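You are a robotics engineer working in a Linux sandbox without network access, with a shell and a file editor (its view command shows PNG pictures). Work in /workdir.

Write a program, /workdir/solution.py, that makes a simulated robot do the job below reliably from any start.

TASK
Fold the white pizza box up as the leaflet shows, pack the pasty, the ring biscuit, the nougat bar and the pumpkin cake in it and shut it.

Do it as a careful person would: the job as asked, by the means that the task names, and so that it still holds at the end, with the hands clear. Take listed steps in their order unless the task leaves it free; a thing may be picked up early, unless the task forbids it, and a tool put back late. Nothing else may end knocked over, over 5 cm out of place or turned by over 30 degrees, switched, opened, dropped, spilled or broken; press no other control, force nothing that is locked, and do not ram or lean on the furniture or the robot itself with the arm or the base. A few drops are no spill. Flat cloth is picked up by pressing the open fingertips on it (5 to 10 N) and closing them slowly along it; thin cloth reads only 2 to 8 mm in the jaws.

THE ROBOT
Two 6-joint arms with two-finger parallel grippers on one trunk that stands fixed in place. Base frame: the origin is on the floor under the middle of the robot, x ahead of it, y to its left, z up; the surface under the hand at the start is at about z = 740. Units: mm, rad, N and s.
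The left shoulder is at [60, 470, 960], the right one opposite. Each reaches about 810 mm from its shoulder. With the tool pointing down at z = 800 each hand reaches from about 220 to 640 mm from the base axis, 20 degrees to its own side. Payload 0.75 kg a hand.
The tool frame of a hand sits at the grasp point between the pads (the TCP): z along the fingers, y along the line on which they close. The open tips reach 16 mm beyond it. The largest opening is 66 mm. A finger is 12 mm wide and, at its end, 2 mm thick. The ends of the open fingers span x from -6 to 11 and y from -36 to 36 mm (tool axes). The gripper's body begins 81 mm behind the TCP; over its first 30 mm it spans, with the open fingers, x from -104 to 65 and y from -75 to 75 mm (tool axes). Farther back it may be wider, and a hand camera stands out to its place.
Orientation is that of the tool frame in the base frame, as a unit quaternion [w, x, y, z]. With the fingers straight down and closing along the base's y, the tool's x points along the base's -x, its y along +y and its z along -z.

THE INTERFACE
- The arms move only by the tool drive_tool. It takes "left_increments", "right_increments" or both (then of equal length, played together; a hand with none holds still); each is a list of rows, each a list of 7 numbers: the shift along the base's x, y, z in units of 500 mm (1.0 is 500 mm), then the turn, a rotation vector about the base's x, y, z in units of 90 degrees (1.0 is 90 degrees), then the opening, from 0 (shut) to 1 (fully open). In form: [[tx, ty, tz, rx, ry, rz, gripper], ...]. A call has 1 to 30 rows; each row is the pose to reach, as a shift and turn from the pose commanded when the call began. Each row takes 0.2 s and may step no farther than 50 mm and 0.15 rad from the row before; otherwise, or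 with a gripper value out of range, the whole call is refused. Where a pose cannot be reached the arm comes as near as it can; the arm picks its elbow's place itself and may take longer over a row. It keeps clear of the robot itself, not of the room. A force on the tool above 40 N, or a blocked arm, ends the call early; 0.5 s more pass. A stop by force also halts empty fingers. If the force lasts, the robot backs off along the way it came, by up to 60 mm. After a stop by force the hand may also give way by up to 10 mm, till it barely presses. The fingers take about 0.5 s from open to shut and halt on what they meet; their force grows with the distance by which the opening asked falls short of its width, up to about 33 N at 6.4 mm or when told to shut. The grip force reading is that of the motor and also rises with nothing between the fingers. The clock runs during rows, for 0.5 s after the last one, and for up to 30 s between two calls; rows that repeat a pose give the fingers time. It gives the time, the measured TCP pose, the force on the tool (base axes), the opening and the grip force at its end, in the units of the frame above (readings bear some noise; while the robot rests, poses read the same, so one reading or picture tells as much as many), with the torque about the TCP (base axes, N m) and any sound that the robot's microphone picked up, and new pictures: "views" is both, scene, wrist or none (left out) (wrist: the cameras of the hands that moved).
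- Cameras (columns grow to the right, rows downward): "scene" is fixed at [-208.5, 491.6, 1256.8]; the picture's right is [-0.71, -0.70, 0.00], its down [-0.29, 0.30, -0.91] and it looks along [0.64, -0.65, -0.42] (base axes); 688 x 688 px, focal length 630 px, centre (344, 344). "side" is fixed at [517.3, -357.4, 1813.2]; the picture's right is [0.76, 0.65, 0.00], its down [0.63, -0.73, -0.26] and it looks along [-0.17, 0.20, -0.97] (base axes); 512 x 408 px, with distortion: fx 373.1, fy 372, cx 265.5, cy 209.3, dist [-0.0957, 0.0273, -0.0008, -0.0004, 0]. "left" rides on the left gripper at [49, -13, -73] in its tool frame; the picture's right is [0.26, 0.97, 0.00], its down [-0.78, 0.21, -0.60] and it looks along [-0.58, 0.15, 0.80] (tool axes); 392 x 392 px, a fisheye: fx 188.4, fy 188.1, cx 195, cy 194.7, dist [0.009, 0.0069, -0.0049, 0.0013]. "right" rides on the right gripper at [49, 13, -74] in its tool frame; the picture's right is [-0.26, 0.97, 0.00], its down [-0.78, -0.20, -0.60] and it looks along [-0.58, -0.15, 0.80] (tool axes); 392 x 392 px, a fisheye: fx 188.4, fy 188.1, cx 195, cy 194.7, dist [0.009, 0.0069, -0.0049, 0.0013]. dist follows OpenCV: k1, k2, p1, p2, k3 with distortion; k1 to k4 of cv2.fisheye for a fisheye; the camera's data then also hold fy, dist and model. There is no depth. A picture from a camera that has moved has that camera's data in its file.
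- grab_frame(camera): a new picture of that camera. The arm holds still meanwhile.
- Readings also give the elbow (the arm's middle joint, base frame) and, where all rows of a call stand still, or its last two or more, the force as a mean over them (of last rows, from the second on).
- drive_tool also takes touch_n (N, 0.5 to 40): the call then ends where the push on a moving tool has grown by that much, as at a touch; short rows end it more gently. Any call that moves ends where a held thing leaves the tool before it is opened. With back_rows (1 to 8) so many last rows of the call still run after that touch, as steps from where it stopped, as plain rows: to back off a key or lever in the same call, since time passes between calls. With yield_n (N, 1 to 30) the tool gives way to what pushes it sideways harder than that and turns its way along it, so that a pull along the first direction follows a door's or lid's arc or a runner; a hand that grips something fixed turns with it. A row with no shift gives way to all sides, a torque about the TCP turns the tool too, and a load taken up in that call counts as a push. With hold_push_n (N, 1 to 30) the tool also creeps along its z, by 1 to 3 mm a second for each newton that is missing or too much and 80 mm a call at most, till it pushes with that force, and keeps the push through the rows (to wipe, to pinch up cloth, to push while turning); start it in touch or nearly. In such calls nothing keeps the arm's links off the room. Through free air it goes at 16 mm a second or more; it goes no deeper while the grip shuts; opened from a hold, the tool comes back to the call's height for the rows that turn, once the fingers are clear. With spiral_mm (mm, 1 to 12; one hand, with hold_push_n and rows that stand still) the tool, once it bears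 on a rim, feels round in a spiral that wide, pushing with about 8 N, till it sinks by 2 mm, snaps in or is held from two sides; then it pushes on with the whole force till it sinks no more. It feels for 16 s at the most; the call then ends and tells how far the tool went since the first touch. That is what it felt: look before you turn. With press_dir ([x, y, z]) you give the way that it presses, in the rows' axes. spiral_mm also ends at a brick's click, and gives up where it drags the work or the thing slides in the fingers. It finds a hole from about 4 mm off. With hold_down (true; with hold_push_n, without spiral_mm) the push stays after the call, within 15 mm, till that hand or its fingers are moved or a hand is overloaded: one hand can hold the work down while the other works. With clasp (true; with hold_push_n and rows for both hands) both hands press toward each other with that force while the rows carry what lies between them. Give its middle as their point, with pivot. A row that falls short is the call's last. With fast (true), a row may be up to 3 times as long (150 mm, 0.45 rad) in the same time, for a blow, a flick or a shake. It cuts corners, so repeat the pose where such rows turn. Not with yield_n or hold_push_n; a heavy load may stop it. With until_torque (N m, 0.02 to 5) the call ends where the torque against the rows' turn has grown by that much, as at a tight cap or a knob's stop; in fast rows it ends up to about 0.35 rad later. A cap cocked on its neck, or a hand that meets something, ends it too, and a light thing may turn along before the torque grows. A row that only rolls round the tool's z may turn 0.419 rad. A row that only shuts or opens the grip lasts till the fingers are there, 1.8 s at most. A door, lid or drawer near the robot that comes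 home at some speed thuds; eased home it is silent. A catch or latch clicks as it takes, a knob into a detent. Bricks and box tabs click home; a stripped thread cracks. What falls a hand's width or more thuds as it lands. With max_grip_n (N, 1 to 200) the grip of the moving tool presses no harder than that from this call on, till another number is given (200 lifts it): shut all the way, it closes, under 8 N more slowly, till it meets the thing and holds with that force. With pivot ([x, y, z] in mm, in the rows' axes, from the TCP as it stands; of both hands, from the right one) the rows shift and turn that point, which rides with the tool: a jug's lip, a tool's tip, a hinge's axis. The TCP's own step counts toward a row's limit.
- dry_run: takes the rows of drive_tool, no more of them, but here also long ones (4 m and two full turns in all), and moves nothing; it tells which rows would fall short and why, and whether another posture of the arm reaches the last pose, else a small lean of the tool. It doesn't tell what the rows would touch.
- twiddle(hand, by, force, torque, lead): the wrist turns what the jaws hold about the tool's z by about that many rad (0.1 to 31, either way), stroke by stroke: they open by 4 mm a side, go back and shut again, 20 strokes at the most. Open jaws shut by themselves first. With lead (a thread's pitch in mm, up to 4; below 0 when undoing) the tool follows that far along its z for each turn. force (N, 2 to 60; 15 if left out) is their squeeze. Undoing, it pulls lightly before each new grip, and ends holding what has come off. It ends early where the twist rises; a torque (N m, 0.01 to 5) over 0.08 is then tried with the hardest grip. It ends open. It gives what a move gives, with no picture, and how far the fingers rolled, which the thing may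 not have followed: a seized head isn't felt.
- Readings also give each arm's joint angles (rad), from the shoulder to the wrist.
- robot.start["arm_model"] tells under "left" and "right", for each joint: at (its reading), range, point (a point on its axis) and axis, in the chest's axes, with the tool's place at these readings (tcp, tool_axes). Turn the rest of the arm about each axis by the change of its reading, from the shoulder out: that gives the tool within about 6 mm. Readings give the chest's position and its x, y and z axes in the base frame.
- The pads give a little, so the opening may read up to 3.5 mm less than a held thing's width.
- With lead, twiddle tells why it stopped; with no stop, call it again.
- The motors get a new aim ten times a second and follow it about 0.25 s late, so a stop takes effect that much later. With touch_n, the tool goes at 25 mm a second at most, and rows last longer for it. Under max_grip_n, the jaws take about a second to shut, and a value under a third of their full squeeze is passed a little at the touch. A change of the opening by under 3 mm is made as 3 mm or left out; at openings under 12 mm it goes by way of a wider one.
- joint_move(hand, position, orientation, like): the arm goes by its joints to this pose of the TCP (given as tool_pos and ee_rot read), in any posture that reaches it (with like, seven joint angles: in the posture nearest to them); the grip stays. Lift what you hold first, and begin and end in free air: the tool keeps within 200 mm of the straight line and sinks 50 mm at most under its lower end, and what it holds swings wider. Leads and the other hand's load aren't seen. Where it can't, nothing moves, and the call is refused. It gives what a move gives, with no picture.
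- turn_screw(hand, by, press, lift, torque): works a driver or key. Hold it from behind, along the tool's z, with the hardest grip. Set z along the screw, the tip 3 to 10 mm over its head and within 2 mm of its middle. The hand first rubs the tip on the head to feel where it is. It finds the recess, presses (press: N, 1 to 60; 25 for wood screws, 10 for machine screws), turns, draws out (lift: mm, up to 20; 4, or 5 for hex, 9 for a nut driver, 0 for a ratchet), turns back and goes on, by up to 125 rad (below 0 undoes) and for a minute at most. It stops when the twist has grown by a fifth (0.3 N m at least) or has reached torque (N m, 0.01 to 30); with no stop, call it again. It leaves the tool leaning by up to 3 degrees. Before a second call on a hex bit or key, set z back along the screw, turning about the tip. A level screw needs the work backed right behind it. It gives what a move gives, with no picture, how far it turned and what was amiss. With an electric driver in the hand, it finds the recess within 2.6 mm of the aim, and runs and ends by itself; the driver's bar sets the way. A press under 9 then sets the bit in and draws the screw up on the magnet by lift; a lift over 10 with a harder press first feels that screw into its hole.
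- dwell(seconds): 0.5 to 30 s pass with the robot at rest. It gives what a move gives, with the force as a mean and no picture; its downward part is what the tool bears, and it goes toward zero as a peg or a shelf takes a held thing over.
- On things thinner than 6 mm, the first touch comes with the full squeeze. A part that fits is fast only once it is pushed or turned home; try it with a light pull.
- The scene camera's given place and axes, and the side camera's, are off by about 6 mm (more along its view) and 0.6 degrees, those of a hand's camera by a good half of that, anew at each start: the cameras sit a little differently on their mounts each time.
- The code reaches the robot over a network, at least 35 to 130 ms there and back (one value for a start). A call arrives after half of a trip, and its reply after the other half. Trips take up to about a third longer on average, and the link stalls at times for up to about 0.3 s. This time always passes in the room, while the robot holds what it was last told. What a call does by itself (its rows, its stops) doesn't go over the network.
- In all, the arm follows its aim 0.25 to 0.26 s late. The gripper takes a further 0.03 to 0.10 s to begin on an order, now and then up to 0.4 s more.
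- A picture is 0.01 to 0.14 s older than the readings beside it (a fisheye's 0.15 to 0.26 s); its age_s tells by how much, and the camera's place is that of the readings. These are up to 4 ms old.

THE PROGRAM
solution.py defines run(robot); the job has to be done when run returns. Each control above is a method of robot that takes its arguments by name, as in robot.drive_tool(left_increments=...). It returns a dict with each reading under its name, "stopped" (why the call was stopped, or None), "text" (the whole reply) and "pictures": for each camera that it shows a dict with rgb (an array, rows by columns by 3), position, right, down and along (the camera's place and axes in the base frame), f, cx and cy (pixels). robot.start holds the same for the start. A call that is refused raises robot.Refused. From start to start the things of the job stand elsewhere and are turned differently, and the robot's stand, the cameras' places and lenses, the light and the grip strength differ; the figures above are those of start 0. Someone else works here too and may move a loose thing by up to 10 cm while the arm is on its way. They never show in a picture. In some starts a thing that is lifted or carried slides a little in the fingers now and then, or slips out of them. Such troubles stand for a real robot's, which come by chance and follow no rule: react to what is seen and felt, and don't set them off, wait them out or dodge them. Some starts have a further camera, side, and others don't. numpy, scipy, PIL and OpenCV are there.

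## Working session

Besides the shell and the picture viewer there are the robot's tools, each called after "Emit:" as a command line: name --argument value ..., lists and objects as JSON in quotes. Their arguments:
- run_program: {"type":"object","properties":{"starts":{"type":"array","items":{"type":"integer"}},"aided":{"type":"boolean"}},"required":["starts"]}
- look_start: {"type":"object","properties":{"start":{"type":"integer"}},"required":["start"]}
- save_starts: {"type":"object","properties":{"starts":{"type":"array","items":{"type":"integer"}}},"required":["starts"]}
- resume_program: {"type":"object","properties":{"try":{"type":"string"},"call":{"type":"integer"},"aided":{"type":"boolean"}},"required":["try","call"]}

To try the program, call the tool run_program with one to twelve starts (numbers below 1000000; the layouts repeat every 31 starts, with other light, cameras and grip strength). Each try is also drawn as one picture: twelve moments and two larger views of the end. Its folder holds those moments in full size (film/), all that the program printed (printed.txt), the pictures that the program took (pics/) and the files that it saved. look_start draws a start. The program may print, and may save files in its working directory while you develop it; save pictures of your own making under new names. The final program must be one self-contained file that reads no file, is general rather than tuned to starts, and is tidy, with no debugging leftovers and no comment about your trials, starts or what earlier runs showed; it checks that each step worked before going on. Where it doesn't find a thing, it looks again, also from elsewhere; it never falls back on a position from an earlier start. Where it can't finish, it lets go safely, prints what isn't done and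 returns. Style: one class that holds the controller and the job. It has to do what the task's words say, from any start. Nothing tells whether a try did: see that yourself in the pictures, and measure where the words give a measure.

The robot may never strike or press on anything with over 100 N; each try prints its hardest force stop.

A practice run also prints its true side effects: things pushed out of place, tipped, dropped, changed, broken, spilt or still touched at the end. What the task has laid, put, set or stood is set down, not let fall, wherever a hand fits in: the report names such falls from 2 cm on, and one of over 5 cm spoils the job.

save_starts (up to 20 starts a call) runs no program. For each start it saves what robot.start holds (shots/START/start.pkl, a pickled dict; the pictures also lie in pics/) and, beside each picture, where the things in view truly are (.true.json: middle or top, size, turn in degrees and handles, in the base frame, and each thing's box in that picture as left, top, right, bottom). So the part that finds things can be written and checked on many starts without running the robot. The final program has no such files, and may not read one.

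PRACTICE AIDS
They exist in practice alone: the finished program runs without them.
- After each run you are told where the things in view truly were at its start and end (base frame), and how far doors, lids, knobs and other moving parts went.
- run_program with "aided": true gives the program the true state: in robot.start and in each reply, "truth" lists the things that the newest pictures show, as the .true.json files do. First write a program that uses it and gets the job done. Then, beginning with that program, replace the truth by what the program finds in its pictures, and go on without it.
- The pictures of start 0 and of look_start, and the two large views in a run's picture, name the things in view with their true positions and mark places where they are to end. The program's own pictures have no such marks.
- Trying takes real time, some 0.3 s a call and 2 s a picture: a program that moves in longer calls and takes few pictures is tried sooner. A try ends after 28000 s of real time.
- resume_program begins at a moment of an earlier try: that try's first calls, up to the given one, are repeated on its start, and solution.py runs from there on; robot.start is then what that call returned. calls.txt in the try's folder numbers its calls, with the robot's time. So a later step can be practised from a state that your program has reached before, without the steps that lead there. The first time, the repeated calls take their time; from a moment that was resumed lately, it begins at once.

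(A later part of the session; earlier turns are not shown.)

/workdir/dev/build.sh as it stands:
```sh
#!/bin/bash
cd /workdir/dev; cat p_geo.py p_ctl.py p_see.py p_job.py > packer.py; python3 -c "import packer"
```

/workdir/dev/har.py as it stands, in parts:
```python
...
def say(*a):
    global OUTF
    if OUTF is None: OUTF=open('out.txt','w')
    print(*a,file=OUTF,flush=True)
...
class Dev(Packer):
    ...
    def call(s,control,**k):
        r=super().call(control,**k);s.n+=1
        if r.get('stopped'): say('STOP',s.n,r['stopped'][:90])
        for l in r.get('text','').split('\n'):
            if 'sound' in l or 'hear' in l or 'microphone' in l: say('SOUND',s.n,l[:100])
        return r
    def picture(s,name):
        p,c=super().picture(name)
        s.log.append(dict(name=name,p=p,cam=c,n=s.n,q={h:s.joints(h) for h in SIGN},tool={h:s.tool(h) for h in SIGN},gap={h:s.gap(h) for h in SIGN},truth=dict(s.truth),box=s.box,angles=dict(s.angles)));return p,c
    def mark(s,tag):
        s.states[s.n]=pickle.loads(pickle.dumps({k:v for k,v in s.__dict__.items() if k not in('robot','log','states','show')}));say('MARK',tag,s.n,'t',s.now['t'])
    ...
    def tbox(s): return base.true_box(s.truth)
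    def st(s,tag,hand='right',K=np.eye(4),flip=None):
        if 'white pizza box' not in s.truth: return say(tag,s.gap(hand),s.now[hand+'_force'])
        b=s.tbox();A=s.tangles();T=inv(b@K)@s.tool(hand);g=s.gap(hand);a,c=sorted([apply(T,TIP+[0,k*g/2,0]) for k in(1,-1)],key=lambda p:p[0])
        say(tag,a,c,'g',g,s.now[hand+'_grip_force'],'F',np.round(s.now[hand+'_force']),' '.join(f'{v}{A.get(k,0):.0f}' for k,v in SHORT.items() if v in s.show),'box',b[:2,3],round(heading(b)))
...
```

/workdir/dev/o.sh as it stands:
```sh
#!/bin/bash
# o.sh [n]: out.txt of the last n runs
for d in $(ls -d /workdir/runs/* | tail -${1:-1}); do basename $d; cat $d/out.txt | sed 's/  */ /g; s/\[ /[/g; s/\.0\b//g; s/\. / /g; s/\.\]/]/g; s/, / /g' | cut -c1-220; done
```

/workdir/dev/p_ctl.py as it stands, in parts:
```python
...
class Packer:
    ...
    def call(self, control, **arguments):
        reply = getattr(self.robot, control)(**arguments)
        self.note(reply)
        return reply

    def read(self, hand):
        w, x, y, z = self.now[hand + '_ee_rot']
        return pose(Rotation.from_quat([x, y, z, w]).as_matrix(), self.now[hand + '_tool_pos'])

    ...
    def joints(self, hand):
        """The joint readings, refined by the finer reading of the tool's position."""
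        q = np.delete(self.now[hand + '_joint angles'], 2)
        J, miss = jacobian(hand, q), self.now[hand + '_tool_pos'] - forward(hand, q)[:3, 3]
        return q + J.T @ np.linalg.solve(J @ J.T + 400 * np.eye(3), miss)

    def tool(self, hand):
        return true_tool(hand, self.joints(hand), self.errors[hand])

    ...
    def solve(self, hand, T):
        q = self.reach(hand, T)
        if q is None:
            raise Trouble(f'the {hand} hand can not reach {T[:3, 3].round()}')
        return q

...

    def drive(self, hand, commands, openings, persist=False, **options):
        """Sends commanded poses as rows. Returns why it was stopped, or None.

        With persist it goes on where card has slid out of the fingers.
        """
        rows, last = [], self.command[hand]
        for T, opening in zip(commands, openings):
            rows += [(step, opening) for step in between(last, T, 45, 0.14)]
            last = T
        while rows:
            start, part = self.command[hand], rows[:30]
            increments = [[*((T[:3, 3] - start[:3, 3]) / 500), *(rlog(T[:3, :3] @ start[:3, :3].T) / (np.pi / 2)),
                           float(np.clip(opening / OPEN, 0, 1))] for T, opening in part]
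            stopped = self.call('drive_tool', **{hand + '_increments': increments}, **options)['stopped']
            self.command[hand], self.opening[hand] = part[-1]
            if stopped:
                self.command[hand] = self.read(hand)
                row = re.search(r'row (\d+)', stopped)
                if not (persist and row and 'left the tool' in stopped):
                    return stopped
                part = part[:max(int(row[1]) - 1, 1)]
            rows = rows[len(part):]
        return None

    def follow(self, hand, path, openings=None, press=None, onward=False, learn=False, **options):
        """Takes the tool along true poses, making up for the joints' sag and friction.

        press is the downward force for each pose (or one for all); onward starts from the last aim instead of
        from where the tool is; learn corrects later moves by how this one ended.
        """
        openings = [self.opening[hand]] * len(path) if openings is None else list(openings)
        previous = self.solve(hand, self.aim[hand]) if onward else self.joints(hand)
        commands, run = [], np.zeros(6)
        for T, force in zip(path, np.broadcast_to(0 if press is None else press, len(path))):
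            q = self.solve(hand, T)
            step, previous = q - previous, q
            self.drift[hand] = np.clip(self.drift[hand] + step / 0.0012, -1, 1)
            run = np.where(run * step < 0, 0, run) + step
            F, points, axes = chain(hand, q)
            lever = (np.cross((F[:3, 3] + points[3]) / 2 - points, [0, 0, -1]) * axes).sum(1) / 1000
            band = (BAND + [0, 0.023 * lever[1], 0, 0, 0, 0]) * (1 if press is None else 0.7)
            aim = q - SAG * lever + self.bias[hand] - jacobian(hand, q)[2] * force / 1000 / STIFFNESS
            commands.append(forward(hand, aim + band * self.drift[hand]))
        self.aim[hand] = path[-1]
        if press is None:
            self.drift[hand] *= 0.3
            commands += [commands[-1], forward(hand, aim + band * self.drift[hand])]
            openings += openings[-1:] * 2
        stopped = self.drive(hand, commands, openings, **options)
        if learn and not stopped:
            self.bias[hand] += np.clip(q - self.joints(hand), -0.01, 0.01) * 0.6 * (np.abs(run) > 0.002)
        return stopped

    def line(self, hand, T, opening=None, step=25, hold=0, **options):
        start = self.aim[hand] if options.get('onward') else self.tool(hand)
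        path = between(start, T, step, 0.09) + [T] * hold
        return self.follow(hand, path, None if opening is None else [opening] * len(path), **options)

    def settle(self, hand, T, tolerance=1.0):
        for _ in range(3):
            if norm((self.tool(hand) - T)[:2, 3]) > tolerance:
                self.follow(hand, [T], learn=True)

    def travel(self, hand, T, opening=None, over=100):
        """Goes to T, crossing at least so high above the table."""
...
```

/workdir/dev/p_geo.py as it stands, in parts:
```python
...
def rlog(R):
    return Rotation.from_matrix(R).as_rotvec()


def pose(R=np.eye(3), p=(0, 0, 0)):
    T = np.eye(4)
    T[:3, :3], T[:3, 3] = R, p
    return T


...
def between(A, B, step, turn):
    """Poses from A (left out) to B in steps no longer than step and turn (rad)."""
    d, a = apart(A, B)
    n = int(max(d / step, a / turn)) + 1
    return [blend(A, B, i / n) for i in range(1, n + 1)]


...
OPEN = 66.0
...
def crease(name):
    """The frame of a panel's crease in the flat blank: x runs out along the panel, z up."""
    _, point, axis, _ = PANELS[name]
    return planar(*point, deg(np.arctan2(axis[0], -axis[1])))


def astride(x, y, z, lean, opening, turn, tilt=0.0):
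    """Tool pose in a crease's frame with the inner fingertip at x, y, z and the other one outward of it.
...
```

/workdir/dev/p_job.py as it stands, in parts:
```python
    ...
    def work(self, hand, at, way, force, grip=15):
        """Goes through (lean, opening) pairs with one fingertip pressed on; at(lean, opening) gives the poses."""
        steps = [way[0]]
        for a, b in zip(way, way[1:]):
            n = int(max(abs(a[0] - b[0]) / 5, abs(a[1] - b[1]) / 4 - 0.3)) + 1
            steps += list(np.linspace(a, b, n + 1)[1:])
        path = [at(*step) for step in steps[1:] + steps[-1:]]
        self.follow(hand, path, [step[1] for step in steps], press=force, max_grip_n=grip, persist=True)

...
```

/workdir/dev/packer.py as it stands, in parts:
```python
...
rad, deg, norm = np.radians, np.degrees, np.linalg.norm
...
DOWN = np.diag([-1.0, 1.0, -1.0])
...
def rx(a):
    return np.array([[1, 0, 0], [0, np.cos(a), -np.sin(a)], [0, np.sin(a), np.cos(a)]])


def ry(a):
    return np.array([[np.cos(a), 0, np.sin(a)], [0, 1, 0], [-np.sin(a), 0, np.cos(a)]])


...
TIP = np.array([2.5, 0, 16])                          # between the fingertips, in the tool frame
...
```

```bash
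cd /workdir; dev/o.sh
```

```text
049_start1
light [-10.5 -46.3 11.6] [2 -46.2 11.8] g 12.5 1.2 F [-2 -2 -0] Ls88 Rs88 Lf90 Rf90 F90 A50 B122 box [376 -228] -2
over [-2.1 51.4 63.8] [-2.1 51.4 63.8] g 0 0 F [-2 5 0] Ls88 Rs88 Lf90 Rf90 F90 A54 B123 box [377 -229] -2
MARK over 263 t 550.6
STOP 264 stopped in row 3 (right hand): the held thing left the tool; the commanded pose is now the
press3 [-0.5 51.2 53.2] [-0.5 51.2 53.2] g 0 0.4 F [0 -1 3] Ls88 Rs88 Lf90 Rf90 F90 A55 B123 box [377 -229] -2
press7 [-0 51.9 53.3] [-0 51.9 53.3] g 0 0 F [-1 3 1] Ls88 Rs88 Lf90 Rf90 F90 A55 B123 box [377 -229] -2
press11 [-0.4 51.9 52.6] [-0.1 51.9 52.5] g 0.3 1.7 F [-1 4 6] Ls88 Rs88 Lf90 Rf90 F90 A55 B122 box [377 -229] -2
press15 [7.2 54.7 40.7] [7.2 54.7 40.7] g 0 0.1 F [-1 1 1] Ls88 Rs88 Lf90 Rf90 F90 A55 B122 box [377 -230] -2
press19 [9.1 55.8 37.8] [9.1 55.8 37.8] g 0 0.1 F [2 -3 0] Ls88 Rs88 Lf90 Rf90 F90 A55 B122 box [377 -230] -2
R [-6.7 -45.4 11.7] [2.3 -45.4 11.8] g 9 2.4 F [2 1 -0] Ls88 Rs88 Lf90 Rf90 F90 A55 B122 box [377 -230] -2
off [-6.7 -45.3 11.6] [2.3 -45.3 11.7] g 9 2 F [1 0 0] Ls88 Rs88 Lf90 Rf90 F90 A55 B122 box [377 -230] -2
MARK pressed 270 t 558.9
```

```bash
cd /workdir; cat > solution.py <<'E'
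import sys; sys.path.insert(0,'/workdir/dev')
from har import *
@main
def run(robot):
    c=Dev(robot,('048_start1',260));h='right';l='left';c.show=('F','A','B','Lf','Rf','Ls','Rs');KF=crease('front wall')
    K=c.tbox()@KF;turn=1 if (K@astride(0,0,0,0,0,1))[0,0]<0 else -1
    S=lambda g,z,x=1.5:K@astride(x-g,-46,z,1,g,turn)
    c.line(h,S(8.5,13),8.5,hold=6,max_grip_n=5,persist=True);c.st('light',h,KF)
    K=c.tbox()@KF
    def P(z,x=-4.5):
        R=rx(rad(-30))@ry(rad(8))@DOWN;return K@pose(R,np.array([x,50,z])-R@TIP)
    c.line(l,K@astride(20,70,130,-30,0,-turn,15),0)
    c.travel(l,P(110),0,over=130);c.line(l,P(64),learn=True);c.settle(l,P(62));c.st('over',l,KF);c.mark('over')
    for f in(3,7,11,15,19):
        c.follow(l,[P(55)]*3,press=f,persist=True);c.st(f'press{f}',l,KF)
    c.st('R',h,KF);c.picture('right');c.line(l,P(75));c.st('off',h,KF);c.mark('pressed')
E
```

```text
(no output)
```

Emit:
resume_program --try "048_start1" --call 260 --aided true

```text
start 1: the program ran to its end; ended at 557 s after 5 calls; force stops 0; side effects: bake box front is still touched; bake box inner is still touched; picture: runs/050_start1/film.png
truly, at the start (base frame, mm): white pizza box middle [369.0, -197.0, 741.0], turned 172.0 degrees; pasty middle [497.0, 80.0, 754.0], turned -160.0 degrees; white pizza box inside top [369.0, -199.0, 742.0], turned 172.0 degrees; ring biscuit middle [487.0, 157.0, 753.0], turned -164.0 degrees; nougat bar middle [452.0, 218.0, 753.0], turned -167.0 degrees; pumpkin cake middle [446.0, 276.0, 754.0], turned -162.0 degrees; white pizza box front wall middle [385.0, -77.0, 741.0], turned to -0.0 degrees (shut 90.0, open 0.0); white pizza box wall top middle [389.0, -49.0, 741.0], turned to -0.0 degrees (shut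 90.0, open 0.0); white pizza box right front ear middle [270.0, -61.0, 741.0], turned to -0.0 degrees (shut 90.0, open 0.0); white pizza box inner wall middle [393.0, -22.0, 741.0], turned to 0.0 degrees (shut 90.0, open 0.0); baking sheet middle [470.0, 175.0, 744.0], turned -164.0 degrees; white pizza box right side middle [253.0, -181.0, 741.0], turned to 0.0 degrees (shut 90.0, open 0.0); white pizza box left front ear middle [501.0, -92.0, 741.0], turned to -0.0 degrees (shut 90.0, open 0.0); white pizza box left side middle [484.0, -213.0, 741.0], turned to 0.0 degrees (shut 90.0, open 0.0); white pizza box back wall middle [352.0, -317.0, 741.0], turned to -0.0 degrees (shut 90.0, open 0.0); white pizza box right back ear middle [237.0, -301.0, 741.0], turned to 0.0 degrees (shut 90.0, open 0.0)
truly, at the end (base frame, mm): white pizza box middle [377.0, -230.0, 742.0], turned 178.0 degrees; pasty middle [497.0, 80.0, 754.0], turned -160.0 degrees; white pizza box inside top [377.0, -232.0, 743.0], turned 178.0 degrees; ring biscuit middle [487.0, 157.0, 753.0], turned -164.0 degrees; nougat bar middle [452.0, 218.0, 753.0], turned -167.0 degrees; pumpkin cake middle [446.0, 276.0, 754.0], turned -162.0 degrees; white pizza box left front ear middle [444.0, -141.0, 769.0], turned to 90.0 degrees (shut 90.0, open 0.0); white pizza box front wall middle [381.0, -135.0, 768.0], turned to 90.5 degrees (shut 90.0, open 0.0); white pizza box inner wall middle [381.0, -141.0, 772.0], turned to 122.8 degrees (shut 90.0, open 0.0); white pizza box wall top middle [381.0, -138.0, 795.0], turned to 54.3 degrees (shut 90.0, open 0.0); white pizza box left side middle [470.0, -234.0, 767.0], turned to 88.0 degrees (shut 90.0, open 0.0); white pizza box right side middle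 [285.0, -227.0, 767.0], turned to 88.0 degrees (shut 90.0, open 0.0); white pizza box left back ear middle [438.0, -331.0, 767.0], turned to 79.4 degrees (shut 90.0, open 0.0); white pizza box back wall middle [373.0, -351.0, 741.0], turned to 0.4 degrees (shut 90.0, open 0.0); white pizza box right back ear middle [308.0, -328.0, 767.0], turned to 74.5 degrees (shut 90.0, open 0.0); box leaflet middle [626.0, -268.0, 873.0], turned -93.0 degrees
truly, parts that move: white pizza box front wall turns from 90 (shut) to 0 (open) degrees: -0 at the start, -0 to 90.5 on the way, 90.5 at the end; white pizza box wall top turns from 90 (shut) to 0 (open) degrees: -0 at the start, -0 to 57.4 on the way, 54.3 at the end; white pizza box right front ear turns from 90 (shut) to 0 (open) degrees: -0 at the start, -0 to -0 on the way, -0 at the end; white pizza box inner wall turns from 90 (shut) to 0 (open) degrees: 0 at the start, 0 to 123.6 on the way, 122.8 at the end; white pizza box right side turns from 90 (shut) to 0 (open) degrees: 0 at the start, 0 to 88 on the way, 88 at the end; white pizza box left front ear turns from 90 (shut) to 0 (open) degrees: -0 at the start, -0 to 90 on the way, 90 at the end; white pizza box left side turns from 90 (shut) to 0 (open) degrees: 0 at the start, 0 to 88 on the way, 88 at the end; white pizza box back wall turns from 90 (shut) to 0 (open) degrees: -0 at the start, -0 to 0.4 on the way, 0.4 at the end
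```

```bash
cd /workdir; dev/o.sh
```

```text
050_start1
light [-8 -46.4 11.1] [1.6 -46.4 11.2] g 9.6 3.8 F [2 1 -0] Ls88 Rs88 Lf90 Rf90 F90 A53 B124 box [376 -229] -2
Traceback (most recent call last):
 File "/workdir/dev/har.py" line 41 in run
 try: f(robot)
 ~^^^^^^^
 File "solution.py" line 13 in run
 c.travel(l,P(110),0,over=130);c.line(l,P(64),learn=True);c.settle(l,P(62));c.st('over',l,KF);c.mark('over')
 ~~~~~~~~^^^^^^^^^^^^^^^^^^^^^
 File "/workdir/dev/packer.py" line 583 in travel
 raise Trouble(f'the {hand} hand was held up on its way')
packer.Trouble: the left hand was held up on its way
```

```bash
cd /workdir; python3 - <<'E'
s=open('dev/har.py').read()
s=s.replace("if 'sound' in l or","if 'short' in l or 'reach' in l or 'sound' in l or").replace("say('SOUND',s.n,l[:100])","say('TEXT',s.n,l[:200])")
open('dev/har.py','w').write(s)
s=open('solution.py').read()
s=s.replace("    c.travel(l,P(110),0,over=130);","    try: c.travel(l,P(110),0,over=130)\n    except Trouble: say(c.tool(l),P(110),c.joints(l)*57.3,c.solve(l,P(110))*57.3);c.picture('scene');return\n    ")
open('solution.py','w').write(s)
E
```

```text
(no output)
```

Emit:
resume_program --try "048_start1" --call 260 --aided true

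```text
start 1: the program ran to its end; ended at 557 s after 6 calls; force stops 0; side effects: bake box front is still touched; bake box inner is still touched; picture: runs/051_start1/film.png
truly, at the start (base frame, mm): white pizza box middle [369.0, -197.0, 741.0], turned 172.0 degrees; pasty middle [497.0, 80.0, 754.0], turned -160.0 degrees; white pizza box inside top [369.0, -199.0, 742.0], turned 172.0 degrees; ring biscuit middle [487.0, 157.0, 753.0], turned -164.0 degrees; nougat bar middle [452.0, 218.0, 753.0], turned -167.0 degrees; pumpkin cake middle [446.0, 276.0, 754.0], turned -162.0 degrees; white pizza box front wall middle [385.0, -77.0, 741.0], turned to -0.0 degrees (shut 90.0, open 0.0); white pizza box wall top middle [389.0, -49.0, 741.0], turned to -0.0 degrees (shut 90.0, open 0.0); white pizza box right front ear middle [270.0, -61.0, 741.0], turned to -0.0 degrees (shut 90.0, open 0.0); white pizza box inner wall middle [393.0, -22.0, 741.0], turned to 0.0 degrees (shut 90.0, open 0.0); baking sheet middle [470.0, 175.0, 744.0], turned -164.0 degrees; white pizza box right side middle [253.0, -181.0, 741.0], turned to 0.0 degrees (shut 90.0, open 0.0); white pizza box left front ear middle [501.0, -92.0, 741.0], turned to -0.0 degrees (shut 90.0, open 0.0); white pizza box left side middle [484.0, -213.0, 741.0], turned to 0.0 degrees (shut 90.0, open 0.0); white pizza box back wall middle [352.0, -317.0, 741.0], turned to -0.0 degrees (shut 90.0, open 0.0); white pizza box right back ear middle [237.0, -301.0, 741.0], turned to 0.0 degrees (shut 90.0, open 0.0)
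truly, at the end (base frame, mm): white pizza box middle [378.0, -230.0, 742.0], turned 178.0 degrees; pasty middle [497.0, 80.0, 754.0], turned -160.0 degrees; white pizza box inside top [377.0, -231.0, 743.0], turned 178.0 degrees; ring biscuit middle [487.0, 157.0, 753.0], turned -164.0 degrees; nougat bar middle [452.0, 218.0, 753.0], turned -167.0 degrees; pumpkin cake middle [446.0, 276.0, 754.0], turned -162.0 degrees; white pizza box left front ear middle [444.0, -140.0, 769.0], turned to 90.0 degrees (shut 90.0, open 0.0); white pizza box front wall middle [381.0, -135.0, 768.0], turned to 90.5 degrees (shut 90.0, open 0.0); white pizza box inner wall middle [381.0, -141.0, 772.0], turned to 122.7 degrees (shut 90.0, open 0.0); white pizza box wall top middle [381.0, -138.0, 795.0], turned to 54.3 degrees (shut 90.0, open 0.0); white pizza box left side middle [470.0, -234.0, 767.0], turned to 88.0 degrees (shut 90.0, open 0.0); white pizza box right side middle [285.0, -226.0, 767.0], turned to 88.0 degrees (shut 90.0, open 0.0); white pizza box left back ear middle [439.0, -330.0, 767.0], turned to 79.4 degrees (shut 90.0, open 0.0); white pizza box back wall middle [373.0, -351.0, 741.0], turned to 0.5 degrees (shut 90.0, open 0.0); white pizza box right back ear middle [308.0, -327.0, 767.0], turned to 74.5 degrees (shut 90.0, open 0.0); box leaflet middle [626.0, -268.0, 873.0], turned -93.0 degrees
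truly, parts that move: white pizza box front wall turns from 90 (shut) to 0 (open) degrees: -0 at the start, -0 to 90.5 on the way, 90.5 at the end; white pizza box wall top turns from 90 (shut) to 0 (open) degrees: -0 at the start, -0 to 57.4 on the way, 54.3 at the end; white pizza box right front ear turns from 90 (shut) to 0 (open) degrees: -0 at the start, -0 to -0 on the way, -0 at the end; white pizza box inner wall turns from 90 (shut) to 0 (open) degrees: 0 at the start, 0 to 123.6 on the way, 122.7 at the end; white pizza box right side turns from 90 (shut) to 0 (open) degrees: 0 at the start, 0 to 88 on the way, 88 at the end; white pizza box left front ear turns from 90 (shut) to 0 (open) degrees: -0 at the start, -0 to 90 on the way, 90 at the end; white pizza box left side turns from 90 (shut) to 0 (open) degrees: 0 at the start, 0 to 88 on the way, 88 at the end; white pizza box back wall turns from 90 (shut) to 0 (open) degrees: -0 at the start, -0 to 0.5 on the way, 0.5 at the end
```

```bash
cd /workdir; dev/o.sh
```

```text
051_start1
light [-7.9 -45.3 12.2] [1.7 -45.2 12.4] g 9.6 3.8 F [2 2 -0] Ls88 Rs88 Lf90 Rf90 F90 A53 B124 box [377 -228] -2
TEXT 263 left hand out of reach approached as far as the arm can: row 23 (row 23: the arm would meet the other arm; short by 0 mm and 0.07 rad)
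TEXT 264 left hand out of reach approached as far as the arm can: row 1 (row 1: the arm would meet the other arm; short by 0 mm and 0.105 rad)
[[-0.4 0.8 0.3 302 ]
 [0.8 0.5 -0.3 -128.4]
 [-0.4 0.1 -0.9 877.5]
 [0 0 0 1 ]] [[-0.1 -0.9 0.5 322.6]
 [-1 0 -0.2 -130.2]
 [0.1 -0.5 -0.9 863.4]
 [0 0 0 1 ]] [72.6 51.1 48.2 -16.4 57.1 18.6] [75.4 64.3 26.7 -31.2 72.9 166.8]
```

```bash
cd /workdir; sed -i 's/@ry(rad(8))@DOWN/@ry(rad(8))@rz(np.pi)@DOWN/' solution.py
```

```text
(no output)
```

Emit:
resume_program --try "048_start1" --call 260 --aided true

```text
start 1: the program ran to its end; ended at 550 s after 2 calls; force stops 0; side effects: bake box front is still touched; bake box inner is still touched; picture: runs/052_start1/film.png
truly, at the start (base frame, mm): white pizza box middle [369.0, -197.0, 741.0], turned 172.0 degrees; pasty middle [497.0, 80.0, 754.0], turned -160.0 degrees; white pizza box inside top [369.0, -199.0, 742.0], turned 172.0 degrees; ring biscuit middle [487.0, 157.0, 753.0], turned -164.0 degrees; nougat bar middle [452.0, 218.0, 753.0], turned -167.0 degrees; pumpkin cake middle [446.0, 276.0, 754.0], turned -162.0 degrees; white pizza box front wall middle [385.0, -77.0, 741.0], turned to -0.0 degrees (shut 90.0, open 0.0); white pizza box wall top middle [389.0, -49.0, 741.0], turned to -0.0 degrees (shut 90.0, open 0.0); white pizza box right front ear middle [270.0, -61.0, 741.0], turned to -0.0 degrees (shut 90.0, open 0.0); white pizza box inner wall middle [393.0, -22.0, 741.0], turned to 0.0 degrees (shut 90.0, open 0.0); baking sheet middle [470.0, 175.0, 744.0], turned -164.0 degrees; white pizza box right side middle [253.0, -181.0, 741.0], turned to 0.0 degrees (shut 90.0, open 0.0); white pizza box left front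 ear middle [501.0, -92.0, 741.0], turned to -0.0 degrees (shut 90.0, open 0.0); white pizza box left side middle [484.0, -213.0, 741.0], turned to 0.0 degrees (shut 90.0, open 0.0); white pizza box back wall middle [352.0, -317.0, 741.0], turned to -0.0 degrees (shut 90.0, open 0.0); white pizza box right back ear middle [237.0, -301.0, 741.0], turned to 0.0 degrees (shut 90.0, open 0.0)
truly, at the end (base frame, mm): white pizza box middle [377.0, -229.0, 742.0], turned 178.0 degrees; pasty middle [497.0, 80.0, 754.0], turned -160.0 degrees; white pizza box inside top [377.0, -230.0, 743.0], turned 178.0 degrees; ring biscuit middle [487.0, 157.0, 753.0], turned -164.0 degrees; nougat bar middle [452.0, 218.0, 753.0], turned -167.0 degrees; pumpkin cake middle [446.0, 276.0, 754.0], turned -162.0 degrees; white pizza box left front ear middle [443.0, -139.0, 769.0], turned to 90.0 degrees (shut 90.0, open 0.0); white pizza box front wall middle [380.0, -134.0, 768.0], turned to 90.5 degrees (shut 90.0, open 0.0); white pizza box inner wall middle [380.0, -140.0, 772.0], turned to 122.8 degrees (shut 90.0, open 0.0); white pizza box wall top middle [380.0, -137.0, 795.0], turned to 55.0 degrees (shut 90.0, open 0.0); white pizza box left side middle [469.0, -232.0, 767.0], turned to 88.0 degrees (shut 90.0, open 0.0); white pizza box right side middle [285.0, -226.0, 767.0], turned to 88.0 degrees (shut 90.0, open 0.0); white pizza box left back ear middle [438.0, -329.0, 767.0], turned to 79.4 degrees (shut 90.0, open 0.0); white pizza box back wall middle [372.0, -350.0, 741.0], turned to 0.4 degrees (shut 90.0, open 0.0); white pizza box right back ear middle [308.0, -327.0, 767.0], turned to 74.5 degrees (shut 90.0, open 0.0); box leaflet middle [626.0, -268.0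, 873.0], turned -93.0 degrees
truly, parts that move: white pizza box front wall turns from 90 (shut) to 0 (open) degrees: -0 at the start, -0 to 90.5 on the way, 90.5 at the end; white pizza box wall top turns from 90 (shut) to 0 (open) degrees: -0 at the start, -0 to 57.4 on the way, 55 at the end; white pizza box right front ear turns from 90 (shut) to 0 (open) degrees: -0 at the start, -0 to -0 on the way, -0 at the end; white pizza box inner wall turns from 90 (shut) to 0 (open) degrees: 0 at the start, 0 to 123.6 on the way, 122.8 at the end; white pizza box right side turns from 90 (shut) to 0 (open) degrees: 0 at the start, 0 to 88 on the way, 88 at the end; white pizza box left front ear turns from 90 (shut) to 0 (open) degrees: -0 at the start, -0 to 90 on the way, 90 at the end; white pizza box left side turns from 90 (shut) to 0 (open) degrees: 0 at the start, 0 to 88 on the way, 88 at the end; white pizza box back wall turns from 90 (shut) to 0 (open) degrees: -0 at the start, -0 to 0.4 on the way, 0.4 at the end
```

```bash
cd /workdir; dev/o.sh
```

```text
052_start1
light [-7.5 -45.7 11.4] [2.1 -45.7 11.5] g 9.6 3.8 F [1 0 -0] Ls88 Rs88 Lf90 Rf90 F90 A53 B124 box [377 -229] -2
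STOP 262 stopped in row 5 (right hand): the held thing left the tool; the commanded pose is now the
0]

During handling of the above exception another exception occurred:

Traceback (most recent call last):
 File "/workdir/dev/har.py" line 41 in run
 try: f(robot)
 ~^^^^^^^
 File "solution.py" line 14 in run
 except Trouble: say(c.tool(l),P(110),c.joints(l)*57.3,c.solve(l,P(110))*57.3);c.picture('scene');return
 ~~~~~~~^^^^^^^^^^
 File "/workdir/dev/packer.py" line 480 in solve
 raise Trouble(f'the {hand} hand can not reach {T[:3 3].round()}')
packer.Trouble: the left hand can not reach [322 -136 864]
```

```bash
cd /workdir; python3 - <<'E'
s=open('dev/p_ctl.py').read()
a=s.index('    def drive(');b=s.index('    def follow(')
s=s[:a]+'''    def drive(self, hand, commands, openings, **options):
        """Sends commanded poses as rows. Returns why it was stopped, or None.

        Card sliding out of the fingers stops a call too, but is no reason to give up the move.
        """
        rows, last = [], self.command[hand]
        for T, opening in zip(commands, openings):
            rows += [(step, opening) for step in between(last, T, 45, 0.14)]
            last = T
        while rows:
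            start, part = self.command[hand], rows[:30]
            increments = [[*((T[:3, 3] - start[:3, 3]) / 500), *(rlog(T[:3, :3] @ start[:3, :3].T) / (np.pi / 2)),
                           float(np.clip(opening / OPEN, 0, 1))] for T, opening in part]
            stopped = self.call('drive_tool', **{hand + '_increments': increments}, **options)['stopped']
            self.command[hand], self.opening[hand] = part[-1]
            if stopped:
                self.command[hand] = self.read(hand)
                row = re.search(r'row (\\d+)', stopped)
                if not (row and 'left the tool' in stopped):
                    return stopped
                done = max(int(row[1]) - 2, 1)
                last = rows[done:][:1] or rows[-1:]
                rows = [(T, last[0][1]) for T in between(self.command[hand], last[0][0], 45, 0.14)] + rows[done + 1:]
            else:
                rows = rows[30:]
        return None

'''+s[b:]
open('dev/p_ctl.py','w').write(s)
s=open('dev/p_job.py').read().replace(', persist=True','');open('dev/p_job.py','w').write(s)
s=open('dev/har.py').read().replace("r['stopped'][:90]","r['stopped'][:200]");open('dev/har.py','w').write(s)
s=open('solution.py').read().replace(',persist=True','')
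a=s.index("    try: c.travel");b=s.index("c.line(l,P(64)")
s=s[:a]+"    c.travel(l,P(100,25),0,over=100);c.line(l,P(75));"+s[b:]
s=s.replace("ry(rad(8))","ry(rad(11))")
open('solution.py','w').write(s)
E
dev/build.sh
```

```text
(no output)
```

Emit:
resume_program --try "048_start1" --call 260 --aided true

```text
start 1: the program ran to its end; ended at 557 s after 5 calls; force stops 0; side effects: bake box front is still touched; bake box inner is still touched; picture: runs/053_start1/film.png
truly, at the start (base frame, mm): white pizza box middle [369.0, -197.0, 741.0], turned 172.0 degrees; pasty middle [497.0, 80.0, 754.0], turned -160.0 degrees; white pizza box inside top [369.0, -199.0, 742.0], turned 172.0 degrees; ring biscuit middle [487.0, 157.0, 753.0], turned -164.0 degrees; nougat bar middle [452.0, 218.0, 753.0], turned -167.0 degrees; pumpkin cake middle [446.0, 276.0, 754.0], turned -162.0 degrees; white pizza box front wall middle [385.0, -77.0, 741.0], turned to -0.0 degrees (shut 90.0, open 0.0); white pizza box wall top middle [389.0, -49.0, 741.0], turned to -0.0 degrees (shut 90.0, open 0.0); white pizza box right front ear middle [270.0, -61.0, 741.0], turned to -0.0 degrees (shut 90.0, open 0.0); white pizza box inner wall middle [393.0, -22.0, 741.0], turned to 0.0 degrees (shut 90.0, open 0.0); baking sheet middle [470.0, 175.0, 744.0], turned -164.0 degrees; white pizza box right side middle [253.0, -181.0, 741.0], turned to 0.0 degrees (shut 90.0, open 0.0); white pizza box left front ear middle [501.0, -92.0, 741.0], turned to -0.0 degrees (shut 90.0, open 0.0); white pizza box left side middle [484.0, -213.0, 741.0], turned to 0.0 degrees (shut 90.0, open 0.0); white pizza box back wall middle [352.0, -317.0, 741.0], turned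 to -0.0 degrees (shut 90.0, open 0.0); white pizza box right back ear middle [237.0, -301.0, 741.0], turned to 0.0 degrees (shut 90.0, open 0.0)
truly, at the end (base frame, mm): white pizza box middle [376.0, -229.0, 742.0], turned 178.0 degrees; pasty middle [497.0, 80.0, 754.0], turned -160.0 degrees; white pizza box inside top [376.0, -231.0, 743.0], turned 178.0 degrees; ring biscuit middle [487.0, 157.0, 753.0], turned -164.0 degrees; nougat bar middle [452.0, 218.0, 753.0], turned -167.0 degrees; pumpkin cake middle [446.0, 276.0, 754.0], turned -162.0 degrees; white pizza box left front ear middle [442.0, -139.0, 768.0], turned to 90.0 degrees (shut 90.0, open 0.0); white pizza box front wall middle [380.0, -134.0, 768.0], turned to 90.5 degrees (shut 90.0, open 0.0); white pizza box inner wall middle [380.0, -140.0, 771.0], turned to 122.5 degrees (shut 90.0, open 0.0); white pizza box wall top middle [380.0, -137.0, 794.0], turned to 55.6 degrees (shut 90.0, open 0.0); white pizza box left side middle [468.0, -233.0, 767.0], turned to 88.0 degrees (shut 90.0, open 0.0); white pizza box right side middle [284.0, -226.0, 767.0], turned to 88.0 degrees (shut 90.0, open 0.0); white pizza box left back ear middle [438.0, -330.0, 767.0], turned to 79.4 degrees (shut 90.0, open 0.0); white pizza box back wall middle [372.0, -350.0, 741.0], turned to 0.3 degrees (shut 90.0, open 0.0); white pizza box right back ear middle [307.0, -327.0, 767.0], turned to 74.5 degrees (shut 90.0, open 0.0); box leaflet middle [626.0, -268.0, 873.0], turned -93.0 degrees
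truly, parts that move: white pizza box front wall turns from 90 (shut) to 0 (open) degrees: -0 at the start, -0 to 90.5 on the way, 90.5 at the end; white pizza box wall top turns from 90 (shut) to 0 (open) degrees: -0 at the start, -0 to 57.4 on the way, 55.6 at the end; white pizza box right front ear turns from 90 (shut) to 0 (open) degrees: -0 at the start, -0 to -0 on the way, -0 at the end; white pizza box inner wall turns from 90 (shut) to 0 (open) degrees: 0 at the start, 0 to 123.6 on the way, 122.5 at the end; white pizza box right side turns from 90 (shut) to 0 (open) degrees: 0 at the start, 0 to 88 on the way, 88 at the end; white pizza box left front ear turns from 90 (shut) to 0 (open) degrees: -0 at the start, -0 to 90 on the way, 90 at the end; white pizza box left side turns from 90 (shut) to 0 (open) degrees: 0 at the start, 0 to 88 on the way, 88 at the end; white pizza box back wall turns from 90 (shut) to 0 (open) degrees: -0 at the start, -0 to 0.4 on the way, 0.3 at the end
```

```bash
cd /workdir; dev/o.sh
```

```text
053_start1
light [-7.5 -45.7 11.4] [2.1 -45.7 11.5] g 9.6 3.8 F [1 0 -0] Ls88 Rs88 Lf90 Rf90 F90 A53 B124 box [377 -229] -2
STOP 262 stopped in row 5 (right hand): the held thing left the tool; the commanded pose is now the measured one
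Traceback (most recent call last):
 File "/workdir/dev/har.py" line 41 in run
 try: f(robot)
 ~^^^^^^^
 File "solution.py" line 13 in run
 c.travel(l,P(100,25),0,over=100);c.line(l,P(75));c.line(l,P(64),learn=True);c.settle(l,P(62));c.st('over',l,KF);c.mark('over')
 ~~~~~~~~^^^^^^^^^^^^^^^^^^^^^^^^
 File "/workdir/dev/packer.py" line 586 in travel
 raise Trouble(f'the {hand} hand was held up on its way')
packer.Trouble: the left hand was held up on its way
```

```bash
cd /workdir; ls; ls dev; wc -l dev/*.py; cat solution.py
```

```text
dev
pics
runs
shots
solution.py
start0
__pycache__
base.py
build.sh
cam.py
ctl.py
exp.py
geo.py
har.py
id_004_start1.pkl
id_004_start4.pkl
kin.py
l1.png
lay.py
m1.png
m2.png
m3.png
mont.py
o.sh
ops.py
p_ctl.py
p_geo.py
p_job.py
p_see.py
packer.py
show.py
summ.py
t1.py
t2.py
t3.py
t4.py
t5.py
t6.py
t7.py
v.py
   158 dev/base.py
    17 dev/cam.py
   113 dev/ctl.py
   100 dev/exp.py
    27 dev/geo.py
    53 dev/har.py
    13 dev/kin.py
    21 dev/lay.py
    18 dev/mont.py
   106 dev/ops.py
   174 dev/p_ctl.py
   415 dev/p_geo.py
    35 dev/p_job.py
   114 dev/p_see.py
   738 dev/packer.py
    12 dev/show.py
    11 dev/summ.py
    21 dev/t1.py
    38 dev/t2.py
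    14 dev/t3.py
    18 dev/t4.py
     9 dev/t5.py
    16 dev/t6.py
    17 dev/t7.py
    15 dev/v.py
  2273 total
import sys; sys.path.insert(0,'/workdir/dev')
from har import *
@main
def run(robot):
    c=Dev(robot,('048_start1',260));h='right';l='left';c.show=('F','A','B','Lf','Rf','Ls','Rs');KF=crease('front wall')
    K=c.tbox()@KF;turn=1 if (K@astride(0,0,0,0,0,1))[0,0]<0 else -1
    S=lambda g,z,x=1.5:K@astride(x-g,-46,z,1,g,turn)
    c.line(h,S(8.5,13),8.5,hold=6,max_grip_n=5);c.st('light',h,KF)
    K=c.tbox()@KF
    def P(z,x=-4.5):
        R=rx(rad(-30))@ry(rad(11))@rz(np.pi)@DOWN;return K@pose(R,np.array([x,50,z])-R@TIP)
    c.line(l,K@astride(20,70,130,-30,0,-turn,15),0)
    c.travel(l,P(100,25),0,over=100);c.line(l,P(75));c.line(l,P(64),learn=True);c.settle(l,P(62));c.st('over',l,KF);c.mark('over')
    for f in(3,7,11,15,19):
        c.follow(l,[P(55)]*3,press=f);c.st(f'press{f}',l,KF)
    c.st('R',h,KF);c.picture('right');c.line(l,P(75));c.st('off',h,KF);c.mark('pressed')
```

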